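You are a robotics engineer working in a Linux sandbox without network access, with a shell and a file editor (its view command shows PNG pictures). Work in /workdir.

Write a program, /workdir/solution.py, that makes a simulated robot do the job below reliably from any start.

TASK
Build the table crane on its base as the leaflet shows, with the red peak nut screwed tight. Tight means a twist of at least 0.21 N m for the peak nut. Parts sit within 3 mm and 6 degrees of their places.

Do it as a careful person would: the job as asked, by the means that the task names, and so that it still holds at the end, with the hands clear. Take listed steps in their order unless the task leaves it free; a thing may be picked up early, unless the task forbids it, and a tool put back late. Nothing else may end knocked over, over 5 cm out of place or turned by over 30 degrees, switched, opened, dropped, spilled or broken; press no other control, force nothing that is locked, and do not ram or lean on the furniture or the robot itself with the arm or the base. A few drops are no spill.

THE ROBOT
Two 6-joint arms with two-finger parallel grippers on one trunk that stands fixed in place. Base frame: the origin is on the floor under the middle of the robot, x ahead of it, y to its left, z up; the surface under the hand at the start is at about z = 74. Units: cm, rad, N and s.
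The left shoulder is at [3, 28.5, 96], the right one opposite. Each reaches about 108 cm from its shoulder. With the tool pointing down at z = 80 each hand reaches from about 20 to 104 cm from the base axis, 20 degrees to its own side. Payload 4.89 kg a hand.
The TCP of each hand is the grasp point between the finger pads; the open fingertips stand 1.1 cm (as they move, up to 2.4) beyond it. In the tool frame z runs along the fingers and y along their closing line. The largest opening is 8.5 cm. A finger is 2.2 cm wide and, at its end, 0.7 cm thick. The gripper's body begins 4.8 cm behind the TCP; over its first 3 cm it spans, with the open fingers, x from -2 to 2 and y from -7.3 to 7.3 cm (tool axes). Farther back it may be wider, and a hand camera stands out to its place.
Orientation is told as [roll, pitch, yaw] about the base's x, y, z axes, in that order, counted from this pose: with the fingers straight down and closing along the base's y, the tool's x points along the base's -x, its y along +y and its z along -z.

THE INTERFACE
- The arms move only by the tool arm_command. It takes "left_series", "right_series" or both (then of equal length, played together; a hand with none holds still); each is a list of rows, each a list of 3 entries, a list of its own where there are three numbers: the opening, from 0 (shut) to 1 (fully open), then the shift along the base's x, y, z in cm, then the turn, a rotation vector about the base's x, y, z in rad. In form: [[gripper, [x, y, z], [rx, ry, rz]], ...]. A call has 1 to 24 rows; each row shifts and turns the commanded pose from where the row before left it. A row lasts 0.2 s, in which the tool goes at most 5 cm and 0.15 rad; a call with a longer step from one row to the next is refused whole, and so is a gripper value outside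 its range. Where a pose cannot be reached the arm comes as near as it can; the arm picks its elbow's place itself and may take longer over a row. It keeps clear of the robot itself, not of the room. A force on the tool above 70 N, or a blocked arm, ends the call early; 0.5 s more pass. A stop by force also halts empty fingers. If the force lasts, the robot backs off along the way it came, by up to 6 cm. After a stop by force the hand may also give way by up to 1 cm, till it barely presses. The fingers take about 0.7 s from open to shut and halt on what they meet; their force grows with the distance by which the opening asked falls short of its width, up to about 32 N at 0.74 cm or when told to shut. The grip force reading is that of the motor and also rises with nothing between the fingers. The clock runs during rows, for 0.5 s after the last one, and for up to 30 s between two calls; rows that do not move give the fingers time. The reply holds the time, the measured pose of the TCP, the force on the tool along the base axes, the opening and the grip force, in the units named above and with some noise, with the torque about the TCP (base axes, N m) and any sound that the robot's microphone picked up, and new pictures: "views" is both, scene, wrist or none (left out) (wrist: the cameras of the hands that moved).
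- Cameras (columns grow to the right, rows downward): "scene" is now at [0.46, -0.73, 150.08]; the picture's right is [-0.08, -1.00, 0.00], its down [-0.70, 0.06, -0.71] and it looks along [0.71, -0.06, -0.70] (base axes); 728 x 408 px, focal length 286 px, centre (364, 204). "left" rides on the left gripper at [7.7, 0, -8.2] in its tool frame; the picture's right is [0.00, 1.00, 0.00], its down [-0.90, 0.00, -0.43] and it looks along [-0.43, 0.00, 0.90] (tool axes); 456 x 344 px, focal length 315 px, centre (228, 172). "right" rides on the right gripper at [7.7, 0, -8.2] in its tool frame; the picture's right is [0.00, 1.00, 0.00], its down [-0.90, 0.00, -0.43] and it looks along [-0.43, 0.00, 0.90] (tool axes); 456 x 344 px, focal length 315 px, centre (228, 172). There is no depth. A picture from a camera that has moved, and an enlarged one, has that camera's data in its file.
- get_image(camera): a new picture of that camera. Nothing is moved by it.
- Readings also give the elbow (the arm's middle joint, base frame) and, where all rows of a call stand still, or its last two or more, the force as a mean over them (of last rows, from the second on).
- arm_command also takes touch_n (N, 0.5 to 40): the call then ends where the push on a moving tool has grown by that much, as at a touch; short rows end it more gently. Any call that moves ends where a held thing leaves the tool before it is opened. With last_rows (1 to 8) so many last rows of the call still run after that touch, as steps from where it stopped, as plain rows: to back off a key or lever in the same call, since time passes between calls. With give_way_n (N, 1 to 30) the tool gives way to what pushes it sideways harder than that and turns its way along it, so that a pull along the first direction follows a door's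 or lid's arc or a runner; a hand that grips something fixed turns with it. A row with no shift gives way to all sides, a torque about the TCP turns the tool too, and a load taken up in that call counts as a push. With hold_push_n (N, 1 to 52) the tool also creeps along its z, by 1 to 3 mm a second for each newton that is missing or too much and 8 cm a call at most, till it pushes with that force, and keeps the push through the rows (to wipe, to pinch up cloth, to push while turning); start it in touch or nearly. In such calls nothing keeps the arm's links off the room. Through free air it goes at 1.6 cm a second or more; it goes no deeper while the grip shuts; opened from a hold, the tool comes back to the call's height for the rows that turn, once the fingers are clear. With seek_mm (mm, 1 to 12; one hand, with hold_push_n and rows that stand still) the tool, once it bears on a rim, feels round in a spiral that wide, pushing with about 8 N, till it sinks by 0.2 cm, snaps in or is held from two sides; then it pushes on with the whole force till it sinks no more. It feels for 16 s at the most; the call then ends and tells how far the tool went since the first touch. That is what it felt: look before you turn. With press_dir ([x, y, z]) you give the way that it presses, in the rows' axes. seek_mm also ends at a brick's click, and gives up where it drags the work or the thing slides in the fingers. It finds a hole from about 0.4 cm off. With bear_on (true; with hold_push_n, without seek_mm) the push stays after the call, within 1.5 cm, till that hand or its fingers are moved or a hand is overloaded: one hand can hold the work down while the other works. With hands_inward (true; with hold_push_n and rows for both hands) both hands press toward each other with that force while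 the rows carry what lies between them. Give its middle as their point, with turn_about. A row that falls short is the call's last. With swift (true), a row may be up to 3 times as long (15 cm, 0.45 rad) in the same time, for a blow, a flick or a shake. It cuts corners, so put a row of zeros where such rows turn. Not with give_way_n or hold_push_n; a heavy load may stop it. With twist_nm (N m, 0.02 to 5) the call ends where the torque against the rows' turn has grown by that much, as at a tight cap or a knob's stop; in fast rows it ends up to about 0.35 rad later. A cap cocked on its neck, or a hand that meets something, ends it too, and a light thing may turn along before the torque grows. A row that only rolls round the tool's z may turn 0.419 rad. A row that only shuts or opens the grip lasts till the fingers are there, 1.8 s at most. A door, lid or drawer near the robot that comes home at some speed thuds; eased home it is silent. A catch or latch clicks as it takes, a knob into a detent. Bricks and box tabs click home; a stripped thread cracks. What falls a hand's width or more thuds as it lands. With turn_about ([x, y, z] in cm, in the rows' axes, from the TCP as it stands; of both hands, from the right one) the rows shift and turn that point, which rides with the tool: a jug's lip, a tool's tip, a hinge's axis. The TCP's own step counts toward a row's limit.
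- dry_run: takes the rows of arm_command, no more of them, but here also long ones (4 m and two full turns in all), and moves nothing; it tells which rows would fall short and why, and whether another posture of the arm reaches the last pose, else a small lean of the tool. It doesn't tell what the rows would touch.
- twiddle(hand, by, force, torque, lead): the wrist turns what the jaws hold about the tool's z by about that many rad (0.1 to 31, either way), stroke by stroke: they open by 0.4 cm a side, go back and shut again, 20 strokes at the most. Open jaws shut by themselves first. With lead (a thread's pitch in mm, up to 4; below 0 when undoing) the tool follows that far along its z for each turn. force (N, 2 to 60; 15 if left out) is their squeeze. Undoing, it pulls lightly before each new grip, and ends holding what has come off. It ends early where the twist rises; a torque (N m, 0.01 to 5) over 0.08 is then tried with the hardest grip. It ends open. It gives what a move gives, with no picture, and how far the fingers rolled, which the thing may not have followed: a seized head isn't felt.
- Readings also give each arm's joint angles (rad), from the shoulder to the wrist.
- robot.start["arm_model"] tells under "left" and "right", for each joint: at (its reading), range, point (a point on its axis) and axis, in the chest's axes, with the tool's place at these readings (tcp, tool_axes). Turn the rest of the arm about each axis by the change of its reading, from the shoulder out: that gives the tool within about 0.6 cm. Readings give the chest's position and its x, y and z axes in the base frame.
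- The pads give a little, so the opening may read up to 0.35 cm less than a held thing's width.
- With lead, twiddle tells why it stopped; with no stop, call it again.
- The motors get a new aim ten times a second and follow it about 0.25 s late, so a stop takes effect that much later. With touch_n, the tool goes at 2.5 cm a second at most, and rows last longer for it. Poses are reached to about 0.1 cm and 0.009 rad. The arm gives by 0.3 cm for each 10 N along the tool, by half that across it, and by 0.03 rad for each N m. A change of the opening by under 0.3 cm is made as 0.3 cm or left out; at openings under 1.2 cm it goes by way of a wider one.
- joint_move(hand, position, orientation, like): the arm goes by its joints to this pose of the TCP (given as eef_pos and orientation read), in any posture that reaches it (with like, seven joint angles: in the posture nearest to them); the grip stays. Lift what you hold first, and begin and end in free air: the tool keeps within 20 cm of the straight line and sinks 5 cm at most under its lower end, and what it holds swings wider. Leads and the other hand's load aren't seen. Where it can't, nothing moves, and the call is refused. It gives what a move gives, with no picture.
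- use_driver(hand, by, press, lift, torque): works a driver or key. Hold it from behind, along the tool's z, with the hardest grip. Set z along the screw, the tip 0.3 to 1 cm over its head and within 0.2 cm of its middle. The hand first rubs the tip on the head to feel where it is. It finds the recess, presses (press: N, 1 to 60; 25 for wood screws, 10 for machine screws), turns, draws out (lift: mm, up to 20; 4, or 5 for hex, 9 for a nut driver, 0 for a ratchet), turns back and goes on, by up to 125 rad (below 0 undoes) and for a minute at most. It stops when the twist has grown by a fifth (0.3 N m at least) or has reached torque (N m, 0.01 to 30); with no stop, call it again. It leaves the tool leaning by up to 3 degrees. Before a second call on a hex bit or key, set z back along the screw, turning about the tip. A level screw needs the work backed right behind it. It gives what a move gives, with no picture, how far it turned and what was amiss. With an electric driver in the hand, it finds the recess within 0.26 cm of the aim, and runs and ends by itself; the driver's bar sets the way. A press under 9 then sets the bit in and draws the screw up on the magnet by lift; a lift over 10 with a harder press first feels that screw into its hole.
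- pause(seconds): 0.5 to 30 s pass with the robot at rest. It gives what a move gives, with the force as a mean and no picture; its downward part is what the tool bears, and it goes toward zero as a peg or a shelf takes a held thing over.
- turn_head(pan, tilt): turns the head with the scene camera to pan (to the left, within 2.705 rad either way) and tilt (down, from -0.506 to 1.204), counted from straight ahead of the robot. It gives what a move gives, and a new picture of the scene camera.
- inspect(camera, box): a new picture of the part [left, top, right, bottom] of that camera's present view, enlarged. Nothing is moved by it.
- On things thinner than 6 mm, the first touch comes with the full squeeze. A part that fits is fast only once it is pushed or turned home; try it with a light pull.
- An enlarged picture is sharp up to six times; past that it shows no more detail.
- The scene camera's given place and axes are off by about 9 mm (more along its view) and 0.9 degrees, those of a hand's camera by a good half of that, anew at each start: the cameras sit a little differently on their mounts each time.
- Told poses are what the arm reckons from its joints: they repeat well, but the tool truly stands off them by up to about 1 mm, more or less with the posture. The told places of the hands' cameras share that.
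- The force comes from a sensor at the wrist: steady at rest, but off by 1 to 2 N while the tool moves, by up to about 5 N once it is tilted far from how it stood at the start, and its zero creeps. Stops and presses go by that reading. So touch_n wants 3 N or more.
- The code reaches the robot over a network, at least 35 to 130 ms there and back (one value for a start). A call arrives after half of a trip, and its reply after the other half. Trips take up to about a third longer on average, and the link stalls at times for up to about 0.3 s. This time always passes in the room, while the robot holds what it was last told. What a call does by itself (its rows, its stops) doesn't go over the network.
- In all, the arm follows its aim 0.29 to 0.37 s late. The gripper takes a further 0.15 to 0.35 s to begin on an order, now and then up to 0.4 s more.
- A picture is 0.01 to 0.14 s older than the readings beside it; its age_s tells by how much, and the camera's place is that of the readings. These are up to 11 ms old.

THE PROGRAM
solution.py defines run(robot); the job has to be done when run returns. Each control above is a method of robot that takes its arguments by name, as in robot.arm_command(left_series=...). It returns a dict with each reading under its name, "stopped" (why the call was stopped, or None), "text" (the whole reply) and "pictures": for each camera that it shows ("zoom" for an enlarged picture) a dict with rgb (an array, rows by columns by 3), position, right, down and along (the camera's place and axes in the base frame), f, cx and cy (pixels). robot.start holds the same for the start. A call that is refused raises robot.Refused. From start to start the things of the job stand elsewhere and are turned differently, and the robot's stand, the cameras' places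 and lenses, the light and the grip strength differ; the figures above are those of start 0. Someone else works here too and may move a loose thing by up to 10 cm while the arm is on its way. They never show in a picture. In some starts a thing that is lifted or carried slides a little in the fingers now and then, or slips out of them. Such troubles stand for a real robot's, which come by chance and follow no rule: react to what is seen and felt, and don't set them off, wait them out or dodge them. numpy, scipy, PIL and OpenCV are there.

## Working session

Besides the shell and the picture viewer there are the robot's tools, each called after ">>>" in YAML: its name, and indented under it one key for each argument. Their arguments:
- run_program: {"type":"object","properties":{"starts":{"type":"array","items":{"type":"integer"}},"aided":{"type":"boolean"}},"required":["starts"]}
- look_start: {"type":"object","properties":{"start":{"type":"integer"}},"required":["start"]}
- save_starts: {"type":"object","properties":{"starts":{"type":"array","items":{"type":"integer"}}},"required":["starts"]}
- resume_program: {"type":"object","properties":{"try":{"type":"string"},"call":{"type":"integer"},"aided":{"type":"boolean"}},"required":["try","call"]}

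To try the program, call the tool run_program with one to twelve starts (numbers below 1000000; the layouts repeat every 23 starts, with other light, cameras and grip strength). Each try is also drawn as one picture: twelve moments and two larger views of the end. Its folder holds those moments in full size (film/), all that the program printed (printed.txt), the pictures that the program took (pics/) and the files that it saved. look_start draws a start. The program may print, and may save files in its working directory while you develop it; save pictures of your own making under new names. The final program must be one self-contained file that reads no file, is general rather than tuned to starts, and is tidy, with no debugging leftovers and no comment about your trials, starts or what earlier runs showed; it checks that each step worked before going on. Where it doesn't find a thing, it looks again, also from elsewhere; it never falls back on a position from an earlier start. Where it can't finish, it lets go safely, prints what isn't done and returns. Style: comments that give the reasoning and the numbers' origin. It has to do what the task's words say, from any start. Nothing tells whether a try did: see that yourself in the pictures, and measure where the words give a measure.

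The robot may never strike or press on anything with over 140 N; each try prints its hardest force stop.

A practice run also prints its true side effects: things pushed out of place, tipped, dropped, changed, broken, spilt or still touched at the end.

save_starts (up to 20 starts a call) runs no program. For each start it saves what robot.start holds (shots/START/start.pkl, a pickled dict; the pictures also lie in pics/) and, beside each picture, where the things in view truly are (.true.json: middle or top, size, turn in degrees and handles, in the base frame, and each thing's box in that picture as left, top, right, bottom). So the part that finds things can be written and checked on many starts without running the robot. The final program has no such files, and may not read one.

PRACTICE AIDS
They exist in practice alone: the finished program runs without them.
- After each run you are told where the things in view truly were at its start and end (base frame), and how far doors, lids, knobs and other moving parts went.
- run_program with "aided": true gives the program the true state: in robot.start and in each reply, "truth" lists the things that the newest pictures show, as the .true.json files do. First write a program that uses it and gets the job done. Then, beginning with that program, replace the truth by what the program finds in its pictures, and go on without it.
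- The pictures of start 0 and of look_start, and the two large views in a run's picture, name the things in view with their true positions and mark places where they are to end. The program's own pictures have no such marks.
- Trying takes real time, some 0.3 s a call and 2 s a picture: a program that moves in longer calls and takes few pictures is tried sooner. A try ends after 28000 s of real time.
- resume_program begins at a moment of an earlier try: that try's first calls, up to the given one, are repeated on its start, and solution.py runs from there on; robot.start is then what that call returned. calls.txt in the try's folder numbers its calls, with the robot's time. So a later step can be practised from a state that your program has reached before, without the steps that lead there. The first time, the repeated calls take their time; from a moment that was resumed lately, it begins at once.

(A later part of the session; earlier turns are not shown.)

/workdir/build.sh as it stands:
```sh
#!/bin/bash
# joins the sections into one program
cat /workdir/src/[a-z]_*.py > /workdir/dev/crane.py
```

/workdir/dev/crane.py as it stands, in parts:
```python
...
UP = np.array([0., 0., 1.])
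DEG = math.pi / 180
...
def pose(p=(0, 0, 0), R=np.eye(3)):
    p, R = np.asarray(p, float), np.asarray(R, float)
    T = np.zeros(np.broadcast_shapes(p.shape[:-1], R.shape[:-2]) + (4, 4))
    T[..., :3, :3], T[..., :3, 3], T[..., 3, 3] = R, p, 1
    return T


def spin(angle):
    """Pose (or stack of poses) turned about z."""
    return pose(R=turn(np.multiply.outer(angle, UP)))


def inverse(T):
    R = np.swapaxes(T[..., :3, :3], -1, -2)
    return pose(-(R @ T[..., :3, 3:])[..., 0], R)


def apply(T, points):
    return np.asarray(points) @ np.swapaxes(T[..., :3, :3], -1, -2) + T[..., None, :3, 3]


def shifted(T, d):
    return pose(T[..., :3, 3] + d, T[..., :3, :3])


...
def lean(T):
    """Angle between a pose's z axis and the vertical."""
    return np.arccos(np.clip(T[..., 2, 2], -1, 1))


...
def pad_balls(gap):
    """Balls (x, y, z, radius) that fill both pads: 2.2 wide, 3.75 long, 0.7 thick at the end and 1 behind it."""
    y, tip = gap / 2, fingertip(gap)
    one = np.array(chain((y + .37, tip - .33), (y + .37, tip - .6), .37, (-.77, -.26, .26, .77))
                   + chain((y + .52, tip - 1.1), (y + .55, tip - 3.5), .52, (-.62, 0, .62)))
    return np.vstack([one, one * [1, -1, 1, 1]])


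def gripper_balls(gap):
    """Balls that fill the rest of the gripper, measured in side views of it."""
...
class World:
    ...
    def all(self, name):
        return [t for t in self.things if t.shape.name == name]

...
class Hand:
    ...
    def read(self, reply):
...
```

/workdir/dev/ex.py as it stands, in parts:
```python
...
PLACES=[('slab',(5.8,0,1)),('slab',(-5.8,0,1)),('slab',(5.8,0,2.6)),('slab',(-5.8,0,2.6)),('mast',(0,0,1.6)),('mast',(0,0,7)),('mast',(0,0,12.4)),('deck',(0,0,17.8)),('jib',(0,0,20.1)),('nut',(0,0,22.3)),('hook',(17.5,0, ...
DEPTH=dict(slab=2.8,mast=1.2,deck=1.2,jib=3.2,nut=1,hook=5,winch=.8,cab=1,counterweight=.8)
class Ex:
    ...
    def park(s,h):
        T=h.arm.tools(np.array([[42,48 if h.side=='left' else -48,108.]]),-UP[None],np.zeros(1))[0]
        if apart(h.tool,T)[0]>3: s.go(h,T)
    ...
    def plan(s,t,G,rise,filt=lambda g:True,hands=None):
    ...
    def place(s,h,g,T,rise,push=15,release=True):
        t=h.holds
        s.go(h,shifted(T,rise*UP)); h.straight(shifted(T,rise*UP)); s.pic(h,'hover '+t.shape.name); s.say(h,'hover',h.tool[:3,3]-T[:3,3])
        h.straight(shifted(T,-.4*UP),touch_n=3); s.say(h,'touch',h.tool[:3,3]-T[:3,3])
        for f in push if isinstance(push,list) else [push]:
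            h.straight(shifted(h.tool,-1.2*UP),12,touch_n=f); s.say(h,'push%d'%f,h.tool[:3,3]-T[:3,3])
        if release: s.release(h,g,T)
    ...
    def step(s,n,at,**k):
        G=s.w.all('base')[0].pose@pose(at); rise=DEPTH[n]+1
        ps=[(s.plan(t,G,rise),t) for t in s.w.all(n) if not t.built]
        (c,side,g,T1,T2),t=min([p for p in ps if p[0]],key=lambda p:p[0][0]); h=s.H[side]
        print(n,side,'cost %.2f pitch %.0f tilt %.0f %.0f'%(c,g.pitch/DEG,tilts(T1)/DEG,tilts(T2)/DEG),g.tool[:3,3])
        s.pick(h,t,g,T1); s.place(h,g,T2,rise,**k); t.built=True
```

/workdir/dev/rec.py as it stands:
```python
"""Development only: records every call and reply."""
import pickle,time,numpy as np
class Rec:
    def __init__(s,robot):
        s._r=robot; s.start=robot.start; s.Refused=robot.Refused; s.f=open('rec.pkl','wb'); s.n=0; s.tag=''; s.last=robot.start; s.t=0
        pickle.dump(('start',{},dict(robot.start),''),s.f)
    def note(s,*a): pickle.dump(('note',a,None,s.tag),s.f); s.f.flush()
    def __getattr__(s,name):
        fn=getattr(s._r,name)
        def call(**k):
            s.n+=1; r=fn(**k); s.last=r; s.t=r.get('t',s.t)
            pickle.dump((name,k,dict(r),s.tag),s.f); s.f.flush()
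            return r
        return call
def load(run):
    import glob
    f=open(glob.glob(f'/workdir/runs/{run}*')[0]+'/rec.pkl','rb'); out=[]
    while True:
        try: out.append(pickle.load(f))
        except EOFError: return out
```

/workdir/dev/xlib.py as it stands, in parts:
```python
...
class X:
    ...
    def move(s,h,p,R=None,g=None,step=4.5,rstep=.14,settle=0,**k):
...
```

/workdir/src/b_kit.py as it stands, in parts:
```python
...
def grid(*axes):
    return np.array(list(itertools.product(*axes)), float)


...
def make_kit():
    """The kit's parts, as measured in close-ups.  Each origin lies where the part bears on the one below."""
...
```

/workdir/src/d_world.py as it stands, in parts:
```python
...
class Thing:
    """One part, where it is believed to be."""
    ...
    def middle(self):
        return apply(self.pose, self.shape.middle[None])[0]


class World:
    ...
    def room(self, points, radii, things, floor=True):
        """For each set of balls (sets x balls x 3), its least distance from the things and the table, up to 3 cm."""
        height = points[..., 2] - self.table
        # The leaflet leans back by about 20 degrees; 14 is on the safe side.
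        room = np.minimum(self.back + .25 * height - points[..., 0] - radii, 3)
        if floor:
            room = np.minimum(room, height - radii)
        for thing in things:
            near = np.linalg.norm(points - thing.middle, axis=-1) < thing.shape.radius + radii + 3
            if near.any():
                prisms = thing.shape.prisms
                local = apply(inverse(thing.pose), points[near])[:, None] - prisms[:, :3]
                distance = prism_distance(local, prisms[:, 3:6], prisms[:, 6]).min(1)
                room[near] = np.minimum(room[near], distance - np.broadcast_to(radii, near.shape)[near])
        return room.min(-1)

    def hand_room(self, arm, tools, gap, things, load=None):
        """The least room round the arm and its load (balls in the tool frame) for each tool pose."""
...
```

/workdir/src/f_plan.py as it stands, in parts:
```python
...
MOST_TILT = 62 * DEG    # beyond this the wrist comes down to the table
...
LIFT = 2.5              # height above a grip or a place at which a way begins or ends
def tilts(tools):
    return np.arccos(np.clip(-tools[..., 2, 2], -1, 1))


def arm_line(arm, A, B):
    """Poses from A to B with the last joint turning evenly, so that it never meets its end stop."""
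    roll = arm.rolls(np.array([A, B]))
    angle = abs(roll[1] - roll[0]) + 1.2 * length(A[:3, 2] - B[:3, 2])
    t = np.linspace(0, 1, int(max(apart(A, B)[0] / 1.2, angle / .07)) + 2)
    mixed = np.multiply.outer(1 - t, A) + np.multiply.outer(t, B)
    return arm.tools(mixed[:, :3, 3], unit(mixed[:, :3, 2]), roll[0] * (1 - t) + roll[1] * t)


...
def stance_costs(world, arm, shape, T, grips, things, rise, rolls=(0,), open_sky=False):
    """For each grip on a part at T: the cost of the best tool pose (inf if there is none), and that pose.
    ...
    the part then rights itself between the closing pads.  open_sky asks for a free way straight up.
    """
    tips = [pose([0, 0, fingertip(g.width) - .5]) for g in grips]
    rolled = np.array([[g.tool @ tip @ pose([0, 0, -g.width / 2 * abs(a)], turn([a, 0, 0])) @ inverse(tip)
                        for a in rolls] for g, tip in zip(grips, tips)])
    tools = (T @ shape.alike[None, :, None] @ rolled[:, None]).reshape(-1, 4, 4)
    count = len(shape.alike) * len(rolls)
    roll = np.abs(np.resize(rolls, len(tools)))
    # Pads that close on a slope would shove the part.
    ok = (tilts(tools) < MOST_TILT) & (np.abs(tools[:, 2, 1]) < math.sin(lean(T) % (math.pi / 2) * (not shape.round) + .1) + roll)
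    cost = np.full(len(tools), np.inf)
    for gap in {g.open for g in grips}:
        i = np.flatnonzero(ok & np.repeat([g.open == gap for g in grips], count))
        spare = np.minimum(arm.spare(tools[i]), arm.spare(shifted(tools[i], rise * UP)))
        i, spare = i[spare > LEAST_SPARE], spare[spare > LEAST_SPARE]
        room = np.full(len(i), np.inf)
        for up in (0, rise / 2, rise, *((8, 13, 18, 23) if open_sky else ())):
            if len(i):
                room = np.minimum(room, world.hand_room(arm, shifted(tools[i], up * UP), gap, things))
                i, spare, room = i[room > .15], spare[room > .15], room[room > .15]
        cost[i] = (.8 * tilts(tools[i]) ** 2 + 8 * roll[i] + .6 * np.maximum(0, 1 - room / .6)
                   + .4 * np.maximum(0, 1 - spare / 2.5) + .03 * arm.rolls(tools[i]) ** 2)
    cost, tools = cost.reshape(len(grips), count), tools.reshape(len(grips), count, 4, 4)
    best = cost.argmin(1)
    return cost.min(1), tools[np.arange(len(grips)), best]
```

View /workdir/runs/008_start1/film.png

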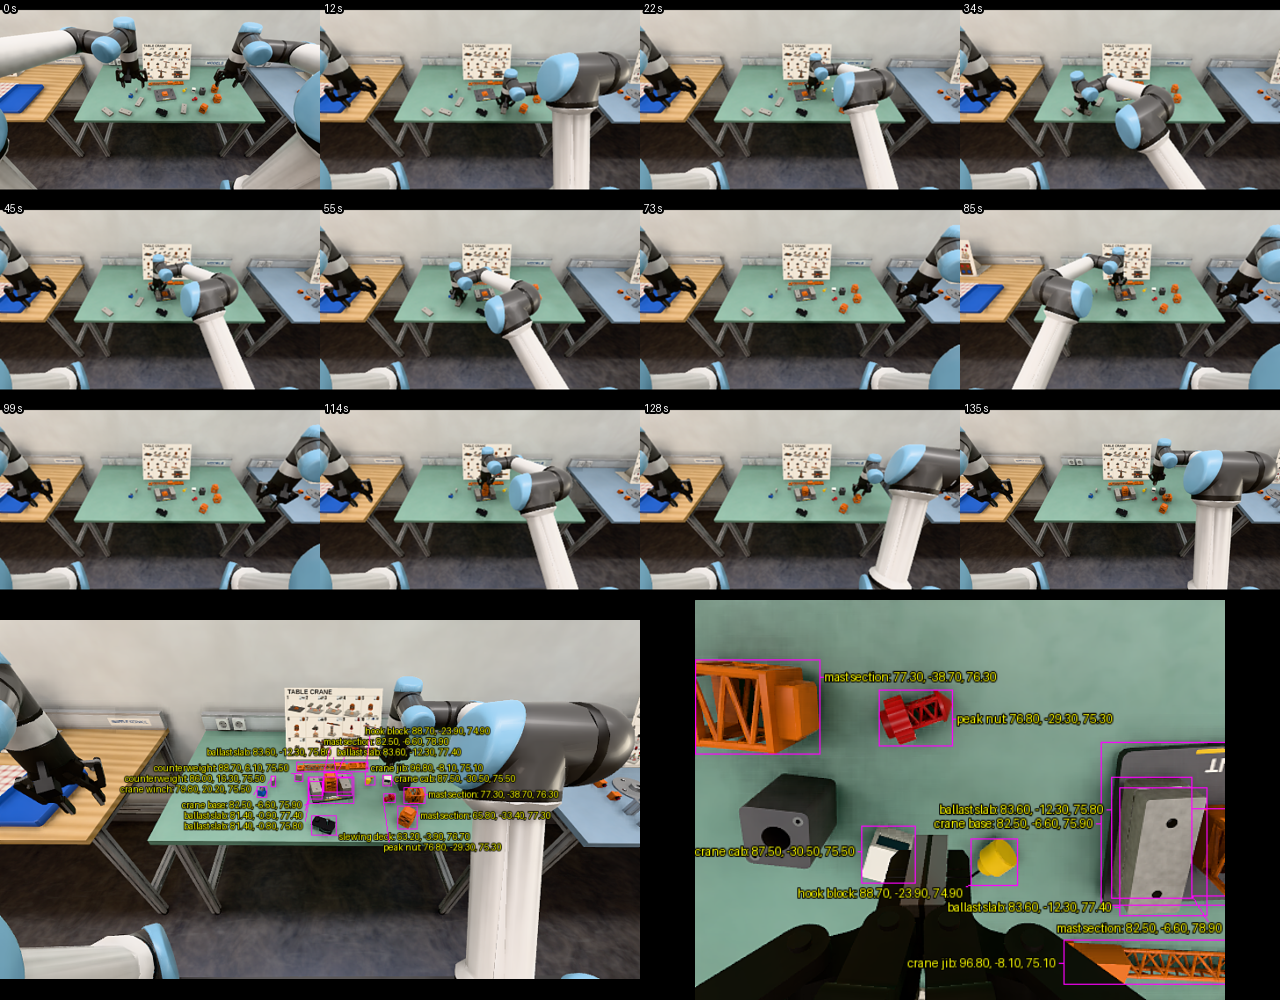

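```bash
cd /workdir && python3 - <<'E'
import sys; sys.path.insert(0,'dev')
import rec
L=rec.load('008')
c=[x for x in L if x[0]!='note']
print(c[91][2]['stopped']); print(c[91][2]['text'][700:]); print([k for k in c[91][2]]); print(c[80][2]['text'][700:])
E
cat > solution.py <<'E'
import sys; sys.path.insert(0,'/workdir/dev')
from ex import *
def run(robot):
    x=Ex(robot,1,[84.49,-36.8,74])
    x.w.all('base')[0].pose=pose([82.51,-6.57,74])@spin(-78.93*DEG)
    try:
        for n,at in PLACES[:9]: x.step(n,at,push=[12])
    except Trouble as e: print(e)
    x.park(x.H['left']); x.park(x.H['right'])
E
sed -i 's/h.straight(shifted(h.tool,-1.2\*UP),12,touch_n=f)/h.straight(shifted(T,-.8*UP),12,touch_n=f)/' dev/ex.py
```

```text
stopped in row 10 (right hand): the held thing left the tool; the commanded pose is now the measured one
]
chest axes: [[1.0, -0.0003, -0.0001], [0.0003, 1.0, 0.0001], [0.0001, -0.0001, 1.0]]
head pan, tilt: [-0.024, 0.775]
stopped in row 10 (right hand): the held thing left the tool; the commanded pose is now the measured one
['stopped', 'text', 't', 'left_eef_pos', 'left_orientation', 'left_wrist_force', 'left_torque', 'left_finger_gap', 'left_grip_force', 'left_joint angles', 'left_elbow', 'right_eef_pos', 'right_orientation', 'right_wrist_force', 'right_torque', 'right_finger_gap', 'right_grip_force', 'right_joint angles', 'right_elbow', "right joints allow a turn about the tool's z of", 'chest position', 'chest axes', 'head pan, tilt', 'stopped in row 10 (right hand)', 'truth', 'pictures']
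st axes: [[1.0, 0.0, 0.0], [0.0, 1.0, 0.0], [0.0, 0.0, 1.0]]
head pan, tilt: [-0.024, 0.775]
stopped in row 5 (right hand): the force on the tool changed by as much as was asked; the commanded pose now lies on the row's line, as far along as the tool got
```

>>> run_program:
  starts: [24,47]
  aided: true

```text
start 24: the program ran to its end; ended at 228 s after 141 calls; force stops 0; side effects: none; picture: runs/009_start24/film.png
truly, at the start (base frame, cm): crane base middle [82.5, -6.6, 75.9], turned -79.0 degrees; ballast slab middle [73.8, 12.8, 74.8], turned -109.0 degrees; ballast slab middle [64.0, 34.2, 74.8], turned -38.0 degrees; ballast slab middle [67.2, -19.8, 74.8], turned 77.0 degrees; ballast slab middle [63.9, 21.6, 74.8], turned 157.0 degrees; mast section middle [65.8, -33.4, 77.3], turned 51.0 degrees; mast section middle [87.6, -47.7, 77.3], turned 172.0 degrees; mast section middle [75.9, -46.2, 77.3], turned -88.0 degrees; slewing deck middle [63.2, -3.9, 76.7], turned 156.0 degrees; crane jib middle [96.8, -8.1, 75.1], turned 94.0 degrees; crane cab middle [87.5, -30.5, 75.5], turned -102.0 degrees; counterweight middle [86.0, 16.3, 75.5], turned -92.0 degrees; counterweight middle [88.7, 6.1, 75.5], turned 165.0 degrees; crane winch middle [79.8, 20.2, 75.5], turned 71.0 degrees; hook block middle [88.7, -23.9, 74.9], turned -127.0 degrees; peak nut middle [76.8, -29.3, 75.3], turned 114.0 degrees
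truly, at the end (base frame, cm): crane base middle [82.5, -6.6, 75.9], turned -79.0 degrees; ballast slab middle [83.6, -12.2, 77.4], turned -79.0 degrees; ballast slab middle [81.4, -0.9, 77.4], turned -79.0 degrees; ballast slab middle [83.6, -12.3, 75.8], turned 101.0 degrees; ballast slab middle [81.4, -0.9, 75.8], turned 101.0 degrees; mast section middle [82.6, -6.6, 89.7], turned 101.0 degrees; mast section middle [82.5, -6.6, 78.9], turned -169.0 degrees; mast section middle [82.6, -6.6, 84.3], turned -79.0 degrees; slewing deck middle [81.3, -6.9, 94.5], turned -79.0 degrees; crane jib middle [83.3, -10.1, 95.1], turned -79.0 degrees; crane cab middle [87.5, -30.5, 75.5], turned -102.0 degrees; counterweight middle [86.0, 16.3, 75.5], turned -92.0 degrees; counterweight middle [88.7, 6.1, 75.5], turned 165.0 degrees; crane winch middle [79.8, 20.2, 75.5], turned 71.0 degrees; hook block middle [88.7, -23.9, 74.9], turned -127.0 degrees; peak nut middle [76.8, -29.3, 75.3], turned 114.0 degrees
-0.01 -0.01] F [-0.2  0.1  1.3] gap 4.35 stopped in row 3 (right hand): the force
 75  117.9 r push12 [ 0.01 -0.01 -0.01] F [-0.2  0.4  0.7] gap 4.35 stopped in row 5 (right hand): the force
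    true [82.5, -6.6, 78.9] -169.0 0 want [82.51 -6.57 78.9 ] 101
mast right cost 0.00 pitch 0 tilt 0 0 [0.   0.   5.19]
 82  128.5 r down [-0.01  0.04  0.01] F [-0.5  0.   0.1] gap 5.43 
 83  130.4 r shut F [-0.6 -0.2 -0.1] gap 4.35 
 84  131.9 r lift F [-0.4  0.2 -0.5] gap 4.35 
 88  137.4 r hover [ 0.01 -0.01  2.27] F [-0.2 -0.7  0.2] gap 4.35 
 89  139.4 r touch [ 0.03 -0.05  0.01] F [-0.5 -0.3  0.9] gap 4.35 stopped in row 3 (right hand): the force
 90  141.0 r push12 [ 0.03 -0.05  0.01] F [-0.6  0.2  1.6] gap 4.35 stopped in row 5 (right hand): the force
    true [82.6, -6.6, 84.3] -79.0 0 want [82.51 -6.57 84.3 ] 101
mast right cost 0.01 pitch 0 tilt 0 0 [0.   0.   5.19]
 97  151.4 r down [0.01 0.01 0.08] F [-0.7 -0.1  0.8] gap 5.43 
 98  153.6 r shut F [-0.4 -0.5  0.8] gap 4.35 
 99  155.1 r lift F [-0.2  0.1 -0.6] gap 4.35 
103  160.6 r hover [0.02 0.01 2.25] F [-0.1  0.3  0.1] gap 4.35 
104  162.7 r touch [0.03 0.   0.09] F [-0.3  0.1  1.2] gap 4.35 stopped in row 3 (right hand): the force
105  164.2 r push12 [0.03 0.   0.08] F [-0.5  0.3  1.4] gap 4.35 stopped in row 5 (right hand): the force
    true [82.5, -6.6, 89.7] 101.0 0 want [82.51 -6.57 89.7 ] 101
deck right cost 0.17 pitch 0 tilt 0 0 [0.   0.   2.63]
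112  175.9 r down [-0.04  0.04  0.05] F [-0.4  0.4  1. ] gap 6.33 
113  178.0 r shut F [-0.3 -0.2  1.1] gap 5.37 
114  179.6 r lift F [ 0.2 -0.6 -0.4] gap 5.37 
119  187.5 r hover [0.01 0.01 2.19] F [ 0.  -0.2 -0.4] gap 5.37 
120  189.6 r touch [ 0.01  0.   -0.1 ] F [0.4 0.  1.7] gap 5.37 stopped in row 3 (right hand): the force
121  191.3 r push12 [ 0.01  0.   -0.1 ] F [0.4 0.3 2.4] gap 5.37 stopped in row 5 (right hand): the force
    true [81.2, -6.8, 94.5] -79.0 0 want [81.19 -6.83 94.55] -79
jib right cost 1.96 pitch 20 tilt 21 20 [-0.72  0.    3.07]
128  202.5 r down [-0.01 -0.02  0.02] F [0.5 0.1 1.1] gap 4.05 
129  204.0 r shut F [ 0.4 -0.7  0.6] gap 3.09 
130  205.6 r lift F [ 0.6 -0.2 -0.2] gap 3.09 
135  215.3 r hover [-0.04  0.01  4.15] F [-0.6  0.3  0.1] gap 3.09 
136  217.4 r touch [-0.07  0.01  1.93] F [-1.   0.3 -0.4] gap 3.09 stopped in row 2 (right hand): the force
137  219.9 r push12 [0.06 0.03 0.2 ] F [-0.5  0.3  1.4] gap 3.03 stopped in row 9 (right hand): the force
    true [83.3, -10.1, 95.1] -79.0 2 want [ 83.2 -10.1  95.2] -79

start 47: the program ran to its end; ended at 227 s after 141 calls; force stops 0; side effects: none; picture: runs/009_start47/film.png
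truly, at the start (base frame, cm): crane base middle [82.5, -6.6, 75.9], turned -79.0 degrees; ballast slab middle [73.8, 12.7, 74.8], turned -109.0 degrees; ballast slab middle [64.0, 34.2, 74.8], turned -38.0 degrees; ballast slab middle [67.2, -19.9, 74.8], turned 77.0 degrees; ballast slab middle [63.9, 21.6, 74.8], turned 157.0 degrees; mast section middle [65.7, -33.4, 77.3], turned 51.0 degrees; mast section middle [87.6, -47.7, 77.3], turned 172.0 degrees; mast section middle [75.9, -46.3, 77.3], turned -88.0 degrees; slewing deck middle [63.2, -3.9, 76.7], turned 156.0 degrees; crane jib middle [96.8, -8.2, 75.1], turned 94.0 degrees; crane cab middle [87.5, -30.5, 75.5], turned -102.0 degrees; counterweight middle [86.1, 16.3, 75.5], turned -92.0 degrees; counterweight middle [88.7, 6.1, 75.5], turned 165.0 degrees; crane winch middle [79.8, 20.1, 75.5], turned 71.0 degrees; hook block middle [88.7, -23.9, 74.9], turned -127.0 degrees; peak nut middle [76.8, -29.3, 75.3], turned 114.0 degrees
truly, at the end (base frame, cm): crane base middle [82.5, -6.6, 75.9], turned -79.0 degrees; ballast slab middle [83.6, -12.3, 77.4], turned -79.0 degrees; ballast slab middle [81.4, -0.9, 77.4], turned -79.0 degrees; ballast slab middle [83.6, -12.3, 75.8], turned 101.0 degrees; ballast slab middle [81.4, -0.9, 75.8], turned 101.0 degrees; mast section middle [82.5, -6.6, 89.7], turned 101.0 degrees; mast section middle [82.5, -6.6, 78.9], turned -169.0 degrees; mast section middle [82.5, -6.6, 84.3], turned -79.0 degrees; slewing deck middle [81.2, -6.9, 94.5], turned -79.0 degrees; crane jib middle [83.3, -10.1, 95.1], turned -78.0 degrees; crane cab middle [87.5, -30.5, 75.5], turned -102.0 degrees; counterweight middle [86.1, 16.3, 75.5], turned -92.0 degrees; counterweight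 middle [88.7, 6.1, 75.5], turned 165.0 degrees; crane winch middle [79.8, 20.1, 75.5], turned 71.0 degrees; hook block middle [88.7, -23.9, 74.9], turned -127.0 degrees; peak nut middle [76.8, -29.3, 75.3], turned 114.0 degrees
ch [0.02 0.01 0.99] F [ 0.1 -0.5  0.4] gap 4.37 stopped in row 2 (right hand): the force
 75  118.2 r push12 [-0.01 -0.01 -0.02] F [-0.8  0.1  1.6] gap 4.37 stopped in row 7 (right hand): the force
    true [82.5, -6.6, 78.9] -169.0 0 want [82.51 -6.57 78.9 ] 101
mast right cost 0.00 pitch 0 tilt 0 0 [0.   0.   5.19]
 82  128.8 r down [ 0.02 -0.08  0.02] F [0.  0.2 0.8] gap 5.42 
 83  130.9 r shut F [ 0.2 -0.4  3. ] gap 4.37 
 84  132.5 r lift F [ 0.1 -0.5  0. ] gap 4.37 
 88  137.6 r hover [0.03 0.01 2.29] F [-0.1  0.1 -0.3] gap 4.37 
 89  139.7 r touch [-0.05  0.    0.09] F [-0.1 -0.2  1.3] gap 4.37 stopped in row 3 (right hand): the force
 90  141.2 r push12 [ 0.   -0.04  0.07] F [-0.7  0.5  1.2] gap 4.37 stopped in row 5 (right hand): the force
    true [82.5, -6.6, 84.3] -79.0 0 want [82.51 -6.57 84.3 ] 101
mast right cost 0.01 pitch 0 tilt 0 0 [0.   0.   5.19]
 97  151.6 r down [0.03 0.   0.02] F [0.  0.2 0.5] gap 5.42 
 98  153.5 r shut F [0.2 0.  1. ] gap 4.37 
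 99  155.1 r lift F [-0.2  0.2 -0.8] gap 4.37 
103  160.5 r hover [0.02 0.03 2.17] F [ 0.   0.1 -0.1] gap 4.37 
104  162.5 r touch [0.02 0.   0.09] F [-0.2  0.4  1.4] gap 4.37 stopped in row 3 (right hand): the force
105  164.1 r push12 [0.03 0.   0.08] F [-0.1  0.2  2.1] gap 4.37 stopped in row 5 (right hand): the force
    true [82.5, -6.6, 89.7] 101.0 0 want [82.51 -6.57 89.7 ] 101
deck right cost 0.17 pitch 0 tilt 0 0 [0.   0.   2.63]
112  176.0 r down [-0.01  0.05  0.02] F [-0.5  0.   0.5] gap 6.32 
113  177.9 r shut F [-0.8 -0.1  3.1] gap 5.34 
114  179.4 r lift F [-0.3  0.  -0.6] gap 5.34 
119  187.4 r hover [-0.01 -0.04  2.23] F [ 0.   0.2 -0.2] gap 5.34 
120  189.5 r touch [ 0.03 -0.04  0.03] F [ 0.3 -0.2  0.3] gap 5.34 stopped in row 3 (right hand): the force
121  191.1 r push12 [ 0.04 -0.05  0.03] F [0.  0.1 1.1] gap 5.34 stopped in row 5 (right hand): the force
    true [81.2, -6.9, 94.5] -79.0 0 want [81.19 -6.83 94.55] -79
jib right cost 1.94 pitch 20 tilt 21 20 [-0.72  0.    3.07]
128  202.2 r down [ 0.06 -0.07  0.  ] F [-0.6 -0.4 -0.3] gap 4.06 
129  203.7 r shut F [ 0.2 -0.3 -0.2] gap 3.04 
130  205.2 r lift F [-0.4  0.3 -1.2] gap 3.04 
135  215.1 r hover [-0.06 -0.03  4.23] F [ 1.   0.5 -0.4] gap 3.04 
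136  217.9 r touch [-0.04  0.04  0.15] F [0.3 0.4 0.5] gap 3.04 stopped in row 4 (right hand): the force
137  219.4 r push12 [-0.03  0.05  0.09] F [0.7 0.6 1.7] gap 3.0 stopped in row 5 (right hand): the force
    true [83.3, -10.1, 95.1] -78.0 2 want [ 83.2 -10.1  95.2] -79
```

```bash
cd /workdir; tail -n 45 runs/009*/printed.txt runs/010*/printed.txt | cut -c1-150
```

```text
==> runs/009_start24/printed.txt <==
 53   81.2 l lift F [ 0.   0.2 -1.6] gap 3.6 
 57   85.4 l hover [0.01 0.04 3.78] F [ 0.2  0.5 -1.6] gap 3.6 
 58   88.0 l touch [ 0.04 -0.03  0.1 ] F [ 0.9  0.1 -1.6] gap 3.6 stopped in row 4 (left hand): the force 
 59   89.6 l push12 [ 0.05 -0.02  0.07] F [0.8 0.9 0.6] gap 3.6 stopped in row 5 (left hand): the force 
    true [81.4, -0.9, 77.4] -79.0 0 want [81.4  -0.88 77.4 ] 101
mast right cost 0.00 pitch 0 tilt 0 0 [0.   0.   5.19]
 67  104.7 r down [ 0.02  0.04 -0.06] F [-0.2 -0.1 -0.2] gap 5.4 
 68  107.1 r shut F [-0.3  0.6  0. ] gap 4.35 
 69  108.6 r lift F [-0.8  0.3 -0.5] gap 4.35 
 73  114.2 r hover [-0.02  0.    2.16] F [-0.1 -0.1  0.4] gap 4.35 
 74  116.3 r touch [ 0.01 -0.01 -0.01] F [-0.2  0.1  1.3] gap 4.35 stopped in row 3 (right hand): the force
 75  117.9 r push12 [ 0.01 -0.01 -0.01] F [-0.2  0.4  0.7] gap 4.35 stopped in row 5 (right hand): the force
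    true [82.5, -6.6, 78.9] -169.0 0 want [82.51 -6.57 78.9 ] 101
mast right cost 0.00 pitch 0 tilt 0 0 [0.   0.   5.19]
 82  128.5 r down [-0.01  0.04  0.01] F [-0.5  0.   0.1] gap 5.43 
 83  130.4 r shut F [-0.6 -0.2 -0.1] gap 4.35 
 84  131.9 r lift F [-0.4  0.2 -0.5] gap 4.35 
 88  137.4 r hover [ 0.01 -0.01  2.27] F [-0.2 -0.7  0.2] gap 4.35 
 89  139.4 r touch [ 0.03 -0.05  0.01] F [-0.5 -0.3  0.9] gap 4.35 stopped in row 3 (right hand): the force
 90  141.0 r push12 [ 0.03 -0.05  0.01] F [-0.6  0.2  1.6] gap 4.35 stopped in row 5 (right hand): the force
    true [82.6, -6.6, 84.3] -79.0 0 want [82.51 -6.57 84.3 ] 101
mast right cost 0.01 pitch 0 tilt 0 0 [0.   0.   5.19]
 97  151.4 r down [0.01 0.01 0.08] F [-0.7 -0.1  0.8] gap 5.43 
 98  153.6 r shut F [-0.4 -0.5  0.8] gap 4.35 
 99  155.1 r lift F [-0.2  0.1 -0.6] gap 4.35 
103  160.6 r hover [0.02 0.01 2.25] F [-0.1  0.3  0.1] gap 4.35 
104  162.7 r touch [0.03 0.   0.09] F [-0.3  0.1  1.2] gap 4.35 stopped in row 3 (right hand): the force
105  164.2 r push12 [0.03 0.   0.08] F [-0.5  0.3  1.4] gap 4.35 stopped in row 5 (right hand): the force
    true [82.5, -6.6, 89.7] 101.0 0 want [82.51 -6.57 89.7 ] 101
deck right cost 0.17 pitch 0 tilt 0 0 [0.   0.   2.63]
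112  175.9 r down [-0.04  0.04  0.05] F [-0.4  0.4  1. ] gap 6.33 
113  178.0 r shut F [-0.3 -0.2  1.1] gap 5.37 
114  179.6 r lift F [ 0.2 -0.6 -0.4] gap 5.37 
119  187.5 r hover [0.01 0.01 2.19] F [ 0.  -0.2 -0.4] gap 5.37 
120  189.6 r touch [ 0.01  0.   -0.1 ] F [0.4 0.  1.7] gap 5.37 stopped in row 3 (right hand): the force
121  191.3 r push12 [ 0.01  0.   -0.1 ] F [0.4 0.3 2.4] gap 5.37 stopped in row 5 (right hand): the force
    true [81.2, -6.8, 94.5] -79.0 0 want [81.19 -6.83 94.55] -79
jib right cost 1.96 pitch 20 tilt 21 20 [-0.72  0.    3.07]
128  202.5 r down [-0.01 -0.02  0.02] F [0.5 0.1 1.1] gap 4.05 
129  204.0 r shut F [ 0.4 -0.7  0.6] gap 3.09 
130  205.6 r lift F [ 0.6 -0.2 -0.2] gap 3.09 
135  215.3 r hover [-0.04  0.01  4.15] F [-0.6  0.3  0.1] gap 3.09 
136  217.4 r touch [-0.07  0.01  1.93] F [-1.   0.3 -0.4] gap 3.09 stopped in row 2 (right hand): the force
137  219.9 r push12 [0.06 0.03 0.2 ] F [-0.5  0.3  1.4] gap 3.03 stopped in row 9 (right hand): the force
    true [83.3, -10.1, 95.1] -79.0 2 want [ 83.2 -10.1  95.2] -79

==> runs/009_start47/printed.txt <==
 53   81.4 l lift F [ 0.4 -0.9 -1.4] gap 3.59 
 57   85.6 l hover [ 0.08 -0.    3.81] F [-0.3 -0.3 -0.9] gap 3.59 
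 58   88.3 l touch [-0.04 -0.   -0.03] F [-0.6 -0.9  0.8] gap 3.59 stopped in row 4 (left hand): the force 
 59   90.0 l push12 [-0.04 -0.   -0.03] F [ 0.3 -0.7  0.7] gap 3.59 stopped in row 5 (left hand): the force 
    true [81.4, -0.9, 77.4] -79.0 0 want [81.4  -0.88 77.4 ] 101
mast right cost 0.00 pitch 0 tilt 0 0 [0.   0.   5.19]
 67  105.1 r down [ 0.01  0.06 -0.04] F [-0.1  0.1  0.6] gap 5.38 
 68  107.2 r shut F [-0.3  0.3  0.8] gap 4.37 
 69  108.8 r lift F [ 0.4 -0.1 -0.5] gap 4.37 
 73  114.4 r hover [ 0.04 -0.08  2.22] F [0.1 0.  0.1] gap 4.37 
 74  116.0 r touch [0.02 0.01 0.99] F [ 0.1 -0.5  0.4] gap 4.37 stopped in row 2 (right hand): the force
 75  118.2 r push12 [-0.01 -0.01 -0.02] F [-0.8  0.1  1.6] gap 4.37 stopped in row 7 (right hand): the force
    true [82.5, -6.6, 78.9] -169.0 0 want [82.51 -6.57 78.9 ] 101
mast right cost 0.00 pitch 0 tilt 0 0 [0.   0.   5.19]
 82  128.8 r down [ 0.02 -0.08  0.02] F [0.  0.2 0.8] gap 5.42 
 83  130.9 r shut F [ 0.2 -0.4  3. ] gap 4.37 
 84  132.5 r lift F [ 0.1 -0.5  0. ] gap 4.37 
 88  137.6 r hover [0.03 0.01 2.29] F [-0.1  0.1 -0.3] gap 4.37 
 89  139.7 r touch [-0.05  0.    0.09] F [-0.1 -0.2  1.3] gap 4.37 stopped in row 3 (right hand): the force
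 90  141.2 r push12 [ 0.   -0.04  0.07] F [-0.7  0.5  1.2] gap 4.37 stopped in row 5 (right hand): the force
    true [82.5, -6.6, 84.3] -79.0 0 want [82.51 -6.57 84.3 ] 101
mast right cost 0.01 pitch 0 tilt 0 0 [0.   0.   5.19]
 97  151.6 r down [0.03 0.   0.02] F [0.  0.2 0.5] gap 5.42 
 98  153.5 r shut F [0.2 0.  1. ] gap 4.37 
 99  155.1 r lift F [-0.2  0.2 -0.8] gap 4.37 
103  160.5 r hover [0.02 0.03 2.17] F [ 0.   0.1 -0.1] gap 4.37 
104  162.5 r touch [0.02 0.   0.09] F [-0.2  0.4  1.4] gap 4.37 stopped in row 3 (right hand): the force
105  164.1 r push12 [0.03 0.   0.08] F [-0.1  0.2  2.1] gap 4.37 stopped in row 5 (right hand): the force
    true [82.5, -6.6, 89.7] 101.0 0 want [82.51 -6.57 89.7 ] 101
deck right cost 0.17 pitch 0 tilt 0 0 [0.   0.   2.63]
112  176.0 r down [-0.01  0.05  0.02] F [-0.5  0.   0.5] gap 6.32 
113  177.9 r shut F [-0.8 -0.1  3.1] gap 5.34 
114  179.4 r lift F [-0.3  0.  -0.6] gap 5.34 
119  187.4 r hover [-0.01 -0.04  2.23] F [ 0.   0.2 -0.2] gap 5.34 
120  189.5 r touch [ 0.03 -0.04  0.03] F [ 0.3 -0.2  0.3] gap 5.34 stopped in row 3 (right hand): the force
121  191.1 r push12 [ 0.04 -0.05  0.03] F [0.  0.1 1.1] gap 5.34 stopped in row 5 (right hand): the force
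    true [81.2, -6.9, 94.5] -79.0 0 want [81.19 -6.83 94.55] -79
jib right cost 1.94 pitch 20 tilt 21 20 [-0.72  0.    3.07]
128  202.2 r down [ 0.06 -0.07  0.  ] F [-0.6 -0.4 -0.3] gap 4.06 
129  203.7 r shut F [ 0.2 -0.3 -0.2] gap 3.04 
130  205.2 r lift F [-0.4  0.3 -1.2] gap 3.04 
135  215.1 r hover [-0.06 -0.03  4.23] F [ 1.   0.5 -0.4] gap 3.04 
136  217.9 r touch [-0.04  0.04  0.15] F [0.3 0.4 0.5] gap 3.04 stopped in row 4 (right hand): the force
137  219.4 r push12 [-0.03  0.05  0.09] F [0.7 0.6 1.7] gap 3.0 stopped in row 5 (right hand): the force
    true [83.3, -10.1, 95.1] -78.0 2 want [ 83.2 -10.1  95.2] -79tail: cannot open 'runs/010*/printed.txt' for reading: No such file or directory
```

```bash
cd /workdir/src && cat >> f_plan.py <<'E'
class Move:
    """One carry: a hand takes a part with a grip at pick and lets go of it at place."""

    def __init__(self, cost, hand, thing, grip, pick, place, final):
        self.cost, self.hand, self.thing, self.grip = cost, hand, thing, grip
        self.pick, self.place, self.final = pick, place, final


class Planner:
    def __init__(self, world, hands):
        self.world, self.hands = world, hands
        self.spots = np.zeros((0, 2))    # places on the table where a part may be set down

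    def others(self, thing):
        return [t for t in self.world.things if t is not thing]

    def options(self, shape, T, things, rise=LIFT, allowed=None, **more):
        """For each hand, the cost of every grip on a part at T, and the tool poses."""
        barred = np.array([0 if allowed is None or allowed(g) else np.inf for g in shape.grips])
        found = {}
        for hand in self.hands:
            cost, tools = stance_costs(self.world, hand.arm, shape, T, shape.grips, things, rise, **more)
            found[hand] = (cost + barred, tools)
        return found

    def picks(self, thing, things=None, **more):
        """Options to take a part where it is, with rolled hands if no level hand does well."""
        things = self.others(thing) if things is None else things
        found = self.options(thing.shape, thing.pose, things, **more)
        if min(cost.min() for cost, _ in found.values()) > .8:
            found = self.options(thing.shape, thing.pose, things, rolls=np.arange(-15, 16, 5) * DEG, **more)
        own = np.array([g.cost for g in thing.shape.grips])
        return {hand: (cost + own, tools) for hand, (cost, tools) in found.items()}

    def direct(self, thing, picks, places):
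        """Moves that take a part to its place with one grip, the best first."""
        moves = []
        for hand in self.hands:
            cost = picks[hand][0] + places[hand][0]
            moves += [Move(cost[k], hand, thing, thing.shape.grips[k], picks[hand][1][k], places[hand][1][k], True)
                      for k in np.argsort(cost)[:4] if np.isfinite(cost[k])]
        return sorted(moves, key=lambda move: move.cost)

    def free_spots(self, thing, things, count=14):
        """Well spaced spots on the table, those with much room and near the part first."""
        points = np.c_[self.spots, np.full(len(self.spots), self.world.table)]
        room = np.full(len(points), 9. + thing.shape.radius)
        for other in things:
            for ball in apply(other.pose, other.shape.balls[::3, :3]):
                room = np.minimum(room, np.linalg.norm(points[:, :2] - ball[:2], axis=1))
        merit = room - .08 * np.linalg.norm(points - thing.middle, axis=1) - .15 * np.maximum(points[:, 0] - 74, 0)
        spots = []
        while len(spots) < count and merit.max() > -np.inf:
            spots.append(points[merit.argmax()])
            merit[np.linalg.norm(points - spots[-1], axis=1) < 6] = -np.inf
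        return spots

    def detour(self, thing, picks, places, ahead=()):
        """A move that sets a part down where, or as, it can be taken to its place next.

        ahead: parts of the crane that will stand by then.
        """
        shape, world = thing.shape, self.world
        own = np.array([g.cost for g in shape.grips])
        now, then = self.others(thing), self.others(thing) + list(ahead)
        plans = []
        for rest in shape.rests:
            level = rest_costs(shape, rest)
            first = {hand: picks[hand][0] + level for hand in self.hands}
            second = {hand: places[hand][0] + level + own for hand in self.hands}
            cost1, cost2 = (min(c.min() for c in costs.values()) for costs in (first, second))
            # With no grip from there to the place, it is still a gain to leave the part more upright.
            if np.isinf(cost2) and lean(rest) < lean(thing.pose) - .3:
                cost2, second = 10 + lean(rest), None
            if np.isfinite(cost1 + cost2):
                plans.append((cost1 + cost2, rest, first, second))
        for ideal, rest, first, second in sorted(plans, key=lambda plan: plan[0]):
            best = None
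            for rank, spot in enumerate(self.free_spots(thing, then)):
                for yaw in np.arange(0, 360, 30) * DEG:
                    T = spin(yaw) @ rest
                    T[:3, 3] += spot - apply(T, shape.middle[None])[0] * [1, 1, 0]
                    if world.room(apply(T, shape.balls[:, :3])[None], shape.balls[:, 3], now, floor=False)[0] < 1.5:
                        continue
                    cost1, hand, k, tool = self.best_stance(shape, T, now, first, {h: picks[h][0] for h in first})
                    if np.isinf(cost1) or (best and cost1 > best.cost):
                        continue
                    cost2 = self.best_stance(shape, T, then, second, {h: places[h][0] + own for h in second},
                                             open_sky=True)[0] if second else 10 + lean(rest)
                    if np.isfinite(cost2) and (best is None or cost1 + cost2 + .05 * rank < best.cost):
                        best = Move(cost1 + cost2 + .05 * rank, hand, thing, shape.grips[k], picks[hand][1][k], tool, False)
                if best and best.cost < ideal + .15 + .15 * rank:
                    break
            if best:
                return best
        return None

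    def best_stance(self, shape, T, things, promise, dues, **more):
        """Tries the most promising grips on a part at T.  Gives cost (with its dues), hand, grip number and tool pose."""
        best = (np.inf, None, None, None)
        for hand in self.hands:
            ks = [k for k in np.argsort(promise[hand])[:6] if np.isfinite(promise[hand][k])]
            if ks:
                cost, tools = stance_costs(self.world, hand.arm, shape, T, [shape.grips[k] for k in ks], things, LIFT, **more)
                cost += dues[hand][ks]
                if cost.min() < best[0]:
                    best = (cost.min(), hand, ks[cost.argmin()], tools[cost.argmin()])
        return best


def rest_costs(shape, rest):
    """What each grip costs at the least on a part that lies so on an empty table."""
    costs = []
    for grip in shape.grips:
        tools = rest @ shape.alike @ grip.tool
        balls = np.vstack([pad_balls(grip.open), gripper_balls(grip.open) + [0, 0, 0, .25]])
        low = (apply(tools, balls[:, :3])[..., 2] - balls[:, 3]).min(1)
        ok = (tilts(tools) < MOST_TILT) & level_pads(shape, rest, tools) & (low > .15)
        costs.append(np.where(ok, .8 * tilts(tools) ** 2, np.inf).min())
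    return np.array(costs)


E
python3 - <<'E'
s=open('f_plan.py').read()
s=s.replace("""    # Pads that close on a slope would shove the part.
    ok = (tilts(tools) < MOST_TILT) & (np.abs(tools[:, 2, 1]) < math.sin(lean(T) % (math.pi / 2) * (not shape.round) + .1) + roll)
""","""    ok = (tilts(tools) < MOST_TILT) & level_pads(shape, T, tools, roll)
""")
s=s.replace("""def arm_line(""","""def level_pads(shape, T, tools, roll=0.):
    \"\"\"Whether the pads close about level.  A round part would roll away from others; one with flat sides may lie askew.\"\"\"
    return np.abs(tools[:, 2, 1]) < (.1 if shape.round else .55) + roll


def arm_line(""")
s=s.replace("level_pads(shape, T, tools, roll=0.)","level_pads(shape, tools, roll=0.)").replace("level_pads(shape, T, tools, roll)","level_pads(shape, tools, roll)").replace("level_pads(shape, rest, tools)","level_pads(shape, tools)")
s=s.replace("""        room = np.full(len(i), np.inf)
        for up in (0, rise / 2, rise, *((8, 13, 18, 23) if open_sky else ())):
            if len(i):
                room = np.minimum(room, world.hand_room(arm, shifted(tools[i], up * UP), gap, things))
""","""        room = np.full(len(i), np.inf)
        for up in (0, rise / 2, rise, *((8, 13, 18, 23) if open_sky else ())):
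            if len(i):
                room = np.minimum(room, world.hand_room(arm, shifted(tools[i], up * UP), gap, things))
""")
open('f_plan.py','w').write(s)
s=open('d_world.py').read()
s=s.replace("""        if floor:
            room = np.minimum(room, height - radii)
""","""        if floor:
            # The table's height is known best of all, so room above it counts double.
            room = np.minimum(room, 2 * (height - radii) - .15)
""")
open('d_world.py','w').write(s)
E
cd .. && ./build.sh && cat > dev/t2.py <<'E'
import sys,time; sys.path.insert(0,'/workdir/dev')
from ex import *
class FR: 
    start=pickle.load(open('/workdir/shots/0/start.pkl','rb'))
K=make_kit(); H=[Hand(FR,h) for h in('left','right')]
w=truth.world(K,1); w.things.append(Thing(K['stand'],pose([84.49,-36.8,74])))
B=w.all('base')[0].pose
for n,at in PLACES[:9]:
    t=[t for t in w.all(n) if not t.built][0]; t.pose=B@pose(at); t.built=True
P=Planner(w,H); P.spots=grid(np.arange(61,90,2),np.arange(-44,45,2))
for n,at in PLACES[9:]:
    t=[t for t in w.all(n) if not t.built][0]
    for k in range(4):
        t0=time.time()
        pl=P.options(t.shape,B@pose(at),P.others(t),DEPTH[n]+1,(lambda g:g.pitch<.01) if n=='nut' else None); pk=P.picks(t); t1=time.time()
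        m=(P.direct(t,pk,pl) or [P.detour(t,pk,pl)])[0]
        if m is None: print(n,'no plan',[c.min() for c,_ in pk.values()]); break
        t.pose=m.place@inverse(m.grip.tool)
        print(n,m.hand.side,m.final,'%.2f pitch %.0f tilt %.0f %.0f'%(m.cost,m.grip.pitch/DEG,tilts(m.pick)/DEG,tilts(m.place)/DEG),t.middle,round(lean(t.pose)/DEG),'%.1f %.1f'%(t1-t0,time.time()-t1))
        if m.final: t.built=True; break
E
python3 dev/t2.py; tail -8 runs/009_start47/calls.txt | cut -c1-150
```

```text
nut no plan [np.float64(0.43083455009681315), np.float64(0.03833074578144762)]
hook right True 1.40 pitch 40 tilt 40 40 [ 85.84 -23.78  95.2 ] 0 0.2 0.0
winch left True 0.28 pitch 10 tilt 10 10 [81.41 -1.   95.8 ] 0 0.1 0.0
cab right True 0.50 pitch 0 tilt 0 0 [78.67 -7.34 95.6 ] 0 0.2 0.0
counterweight left True 0.20 pitch 0 tilt 0 0 [80.79  2.19 96.  ] 0 0.1 0.0
counterweight left True 0.20 pitch 0 tilt 0 0 [80.45  3.95 96.  ] 0 0.2 0.0
134 215.1 s arm_command
135 215.2 s get_image
136 217.9 s arm_command
137 219.4 s arm_command
138 220.8 s arm_command
139 222.1 s arm_command
140 222.2 s get_image
141 227.3 s arm_command
```

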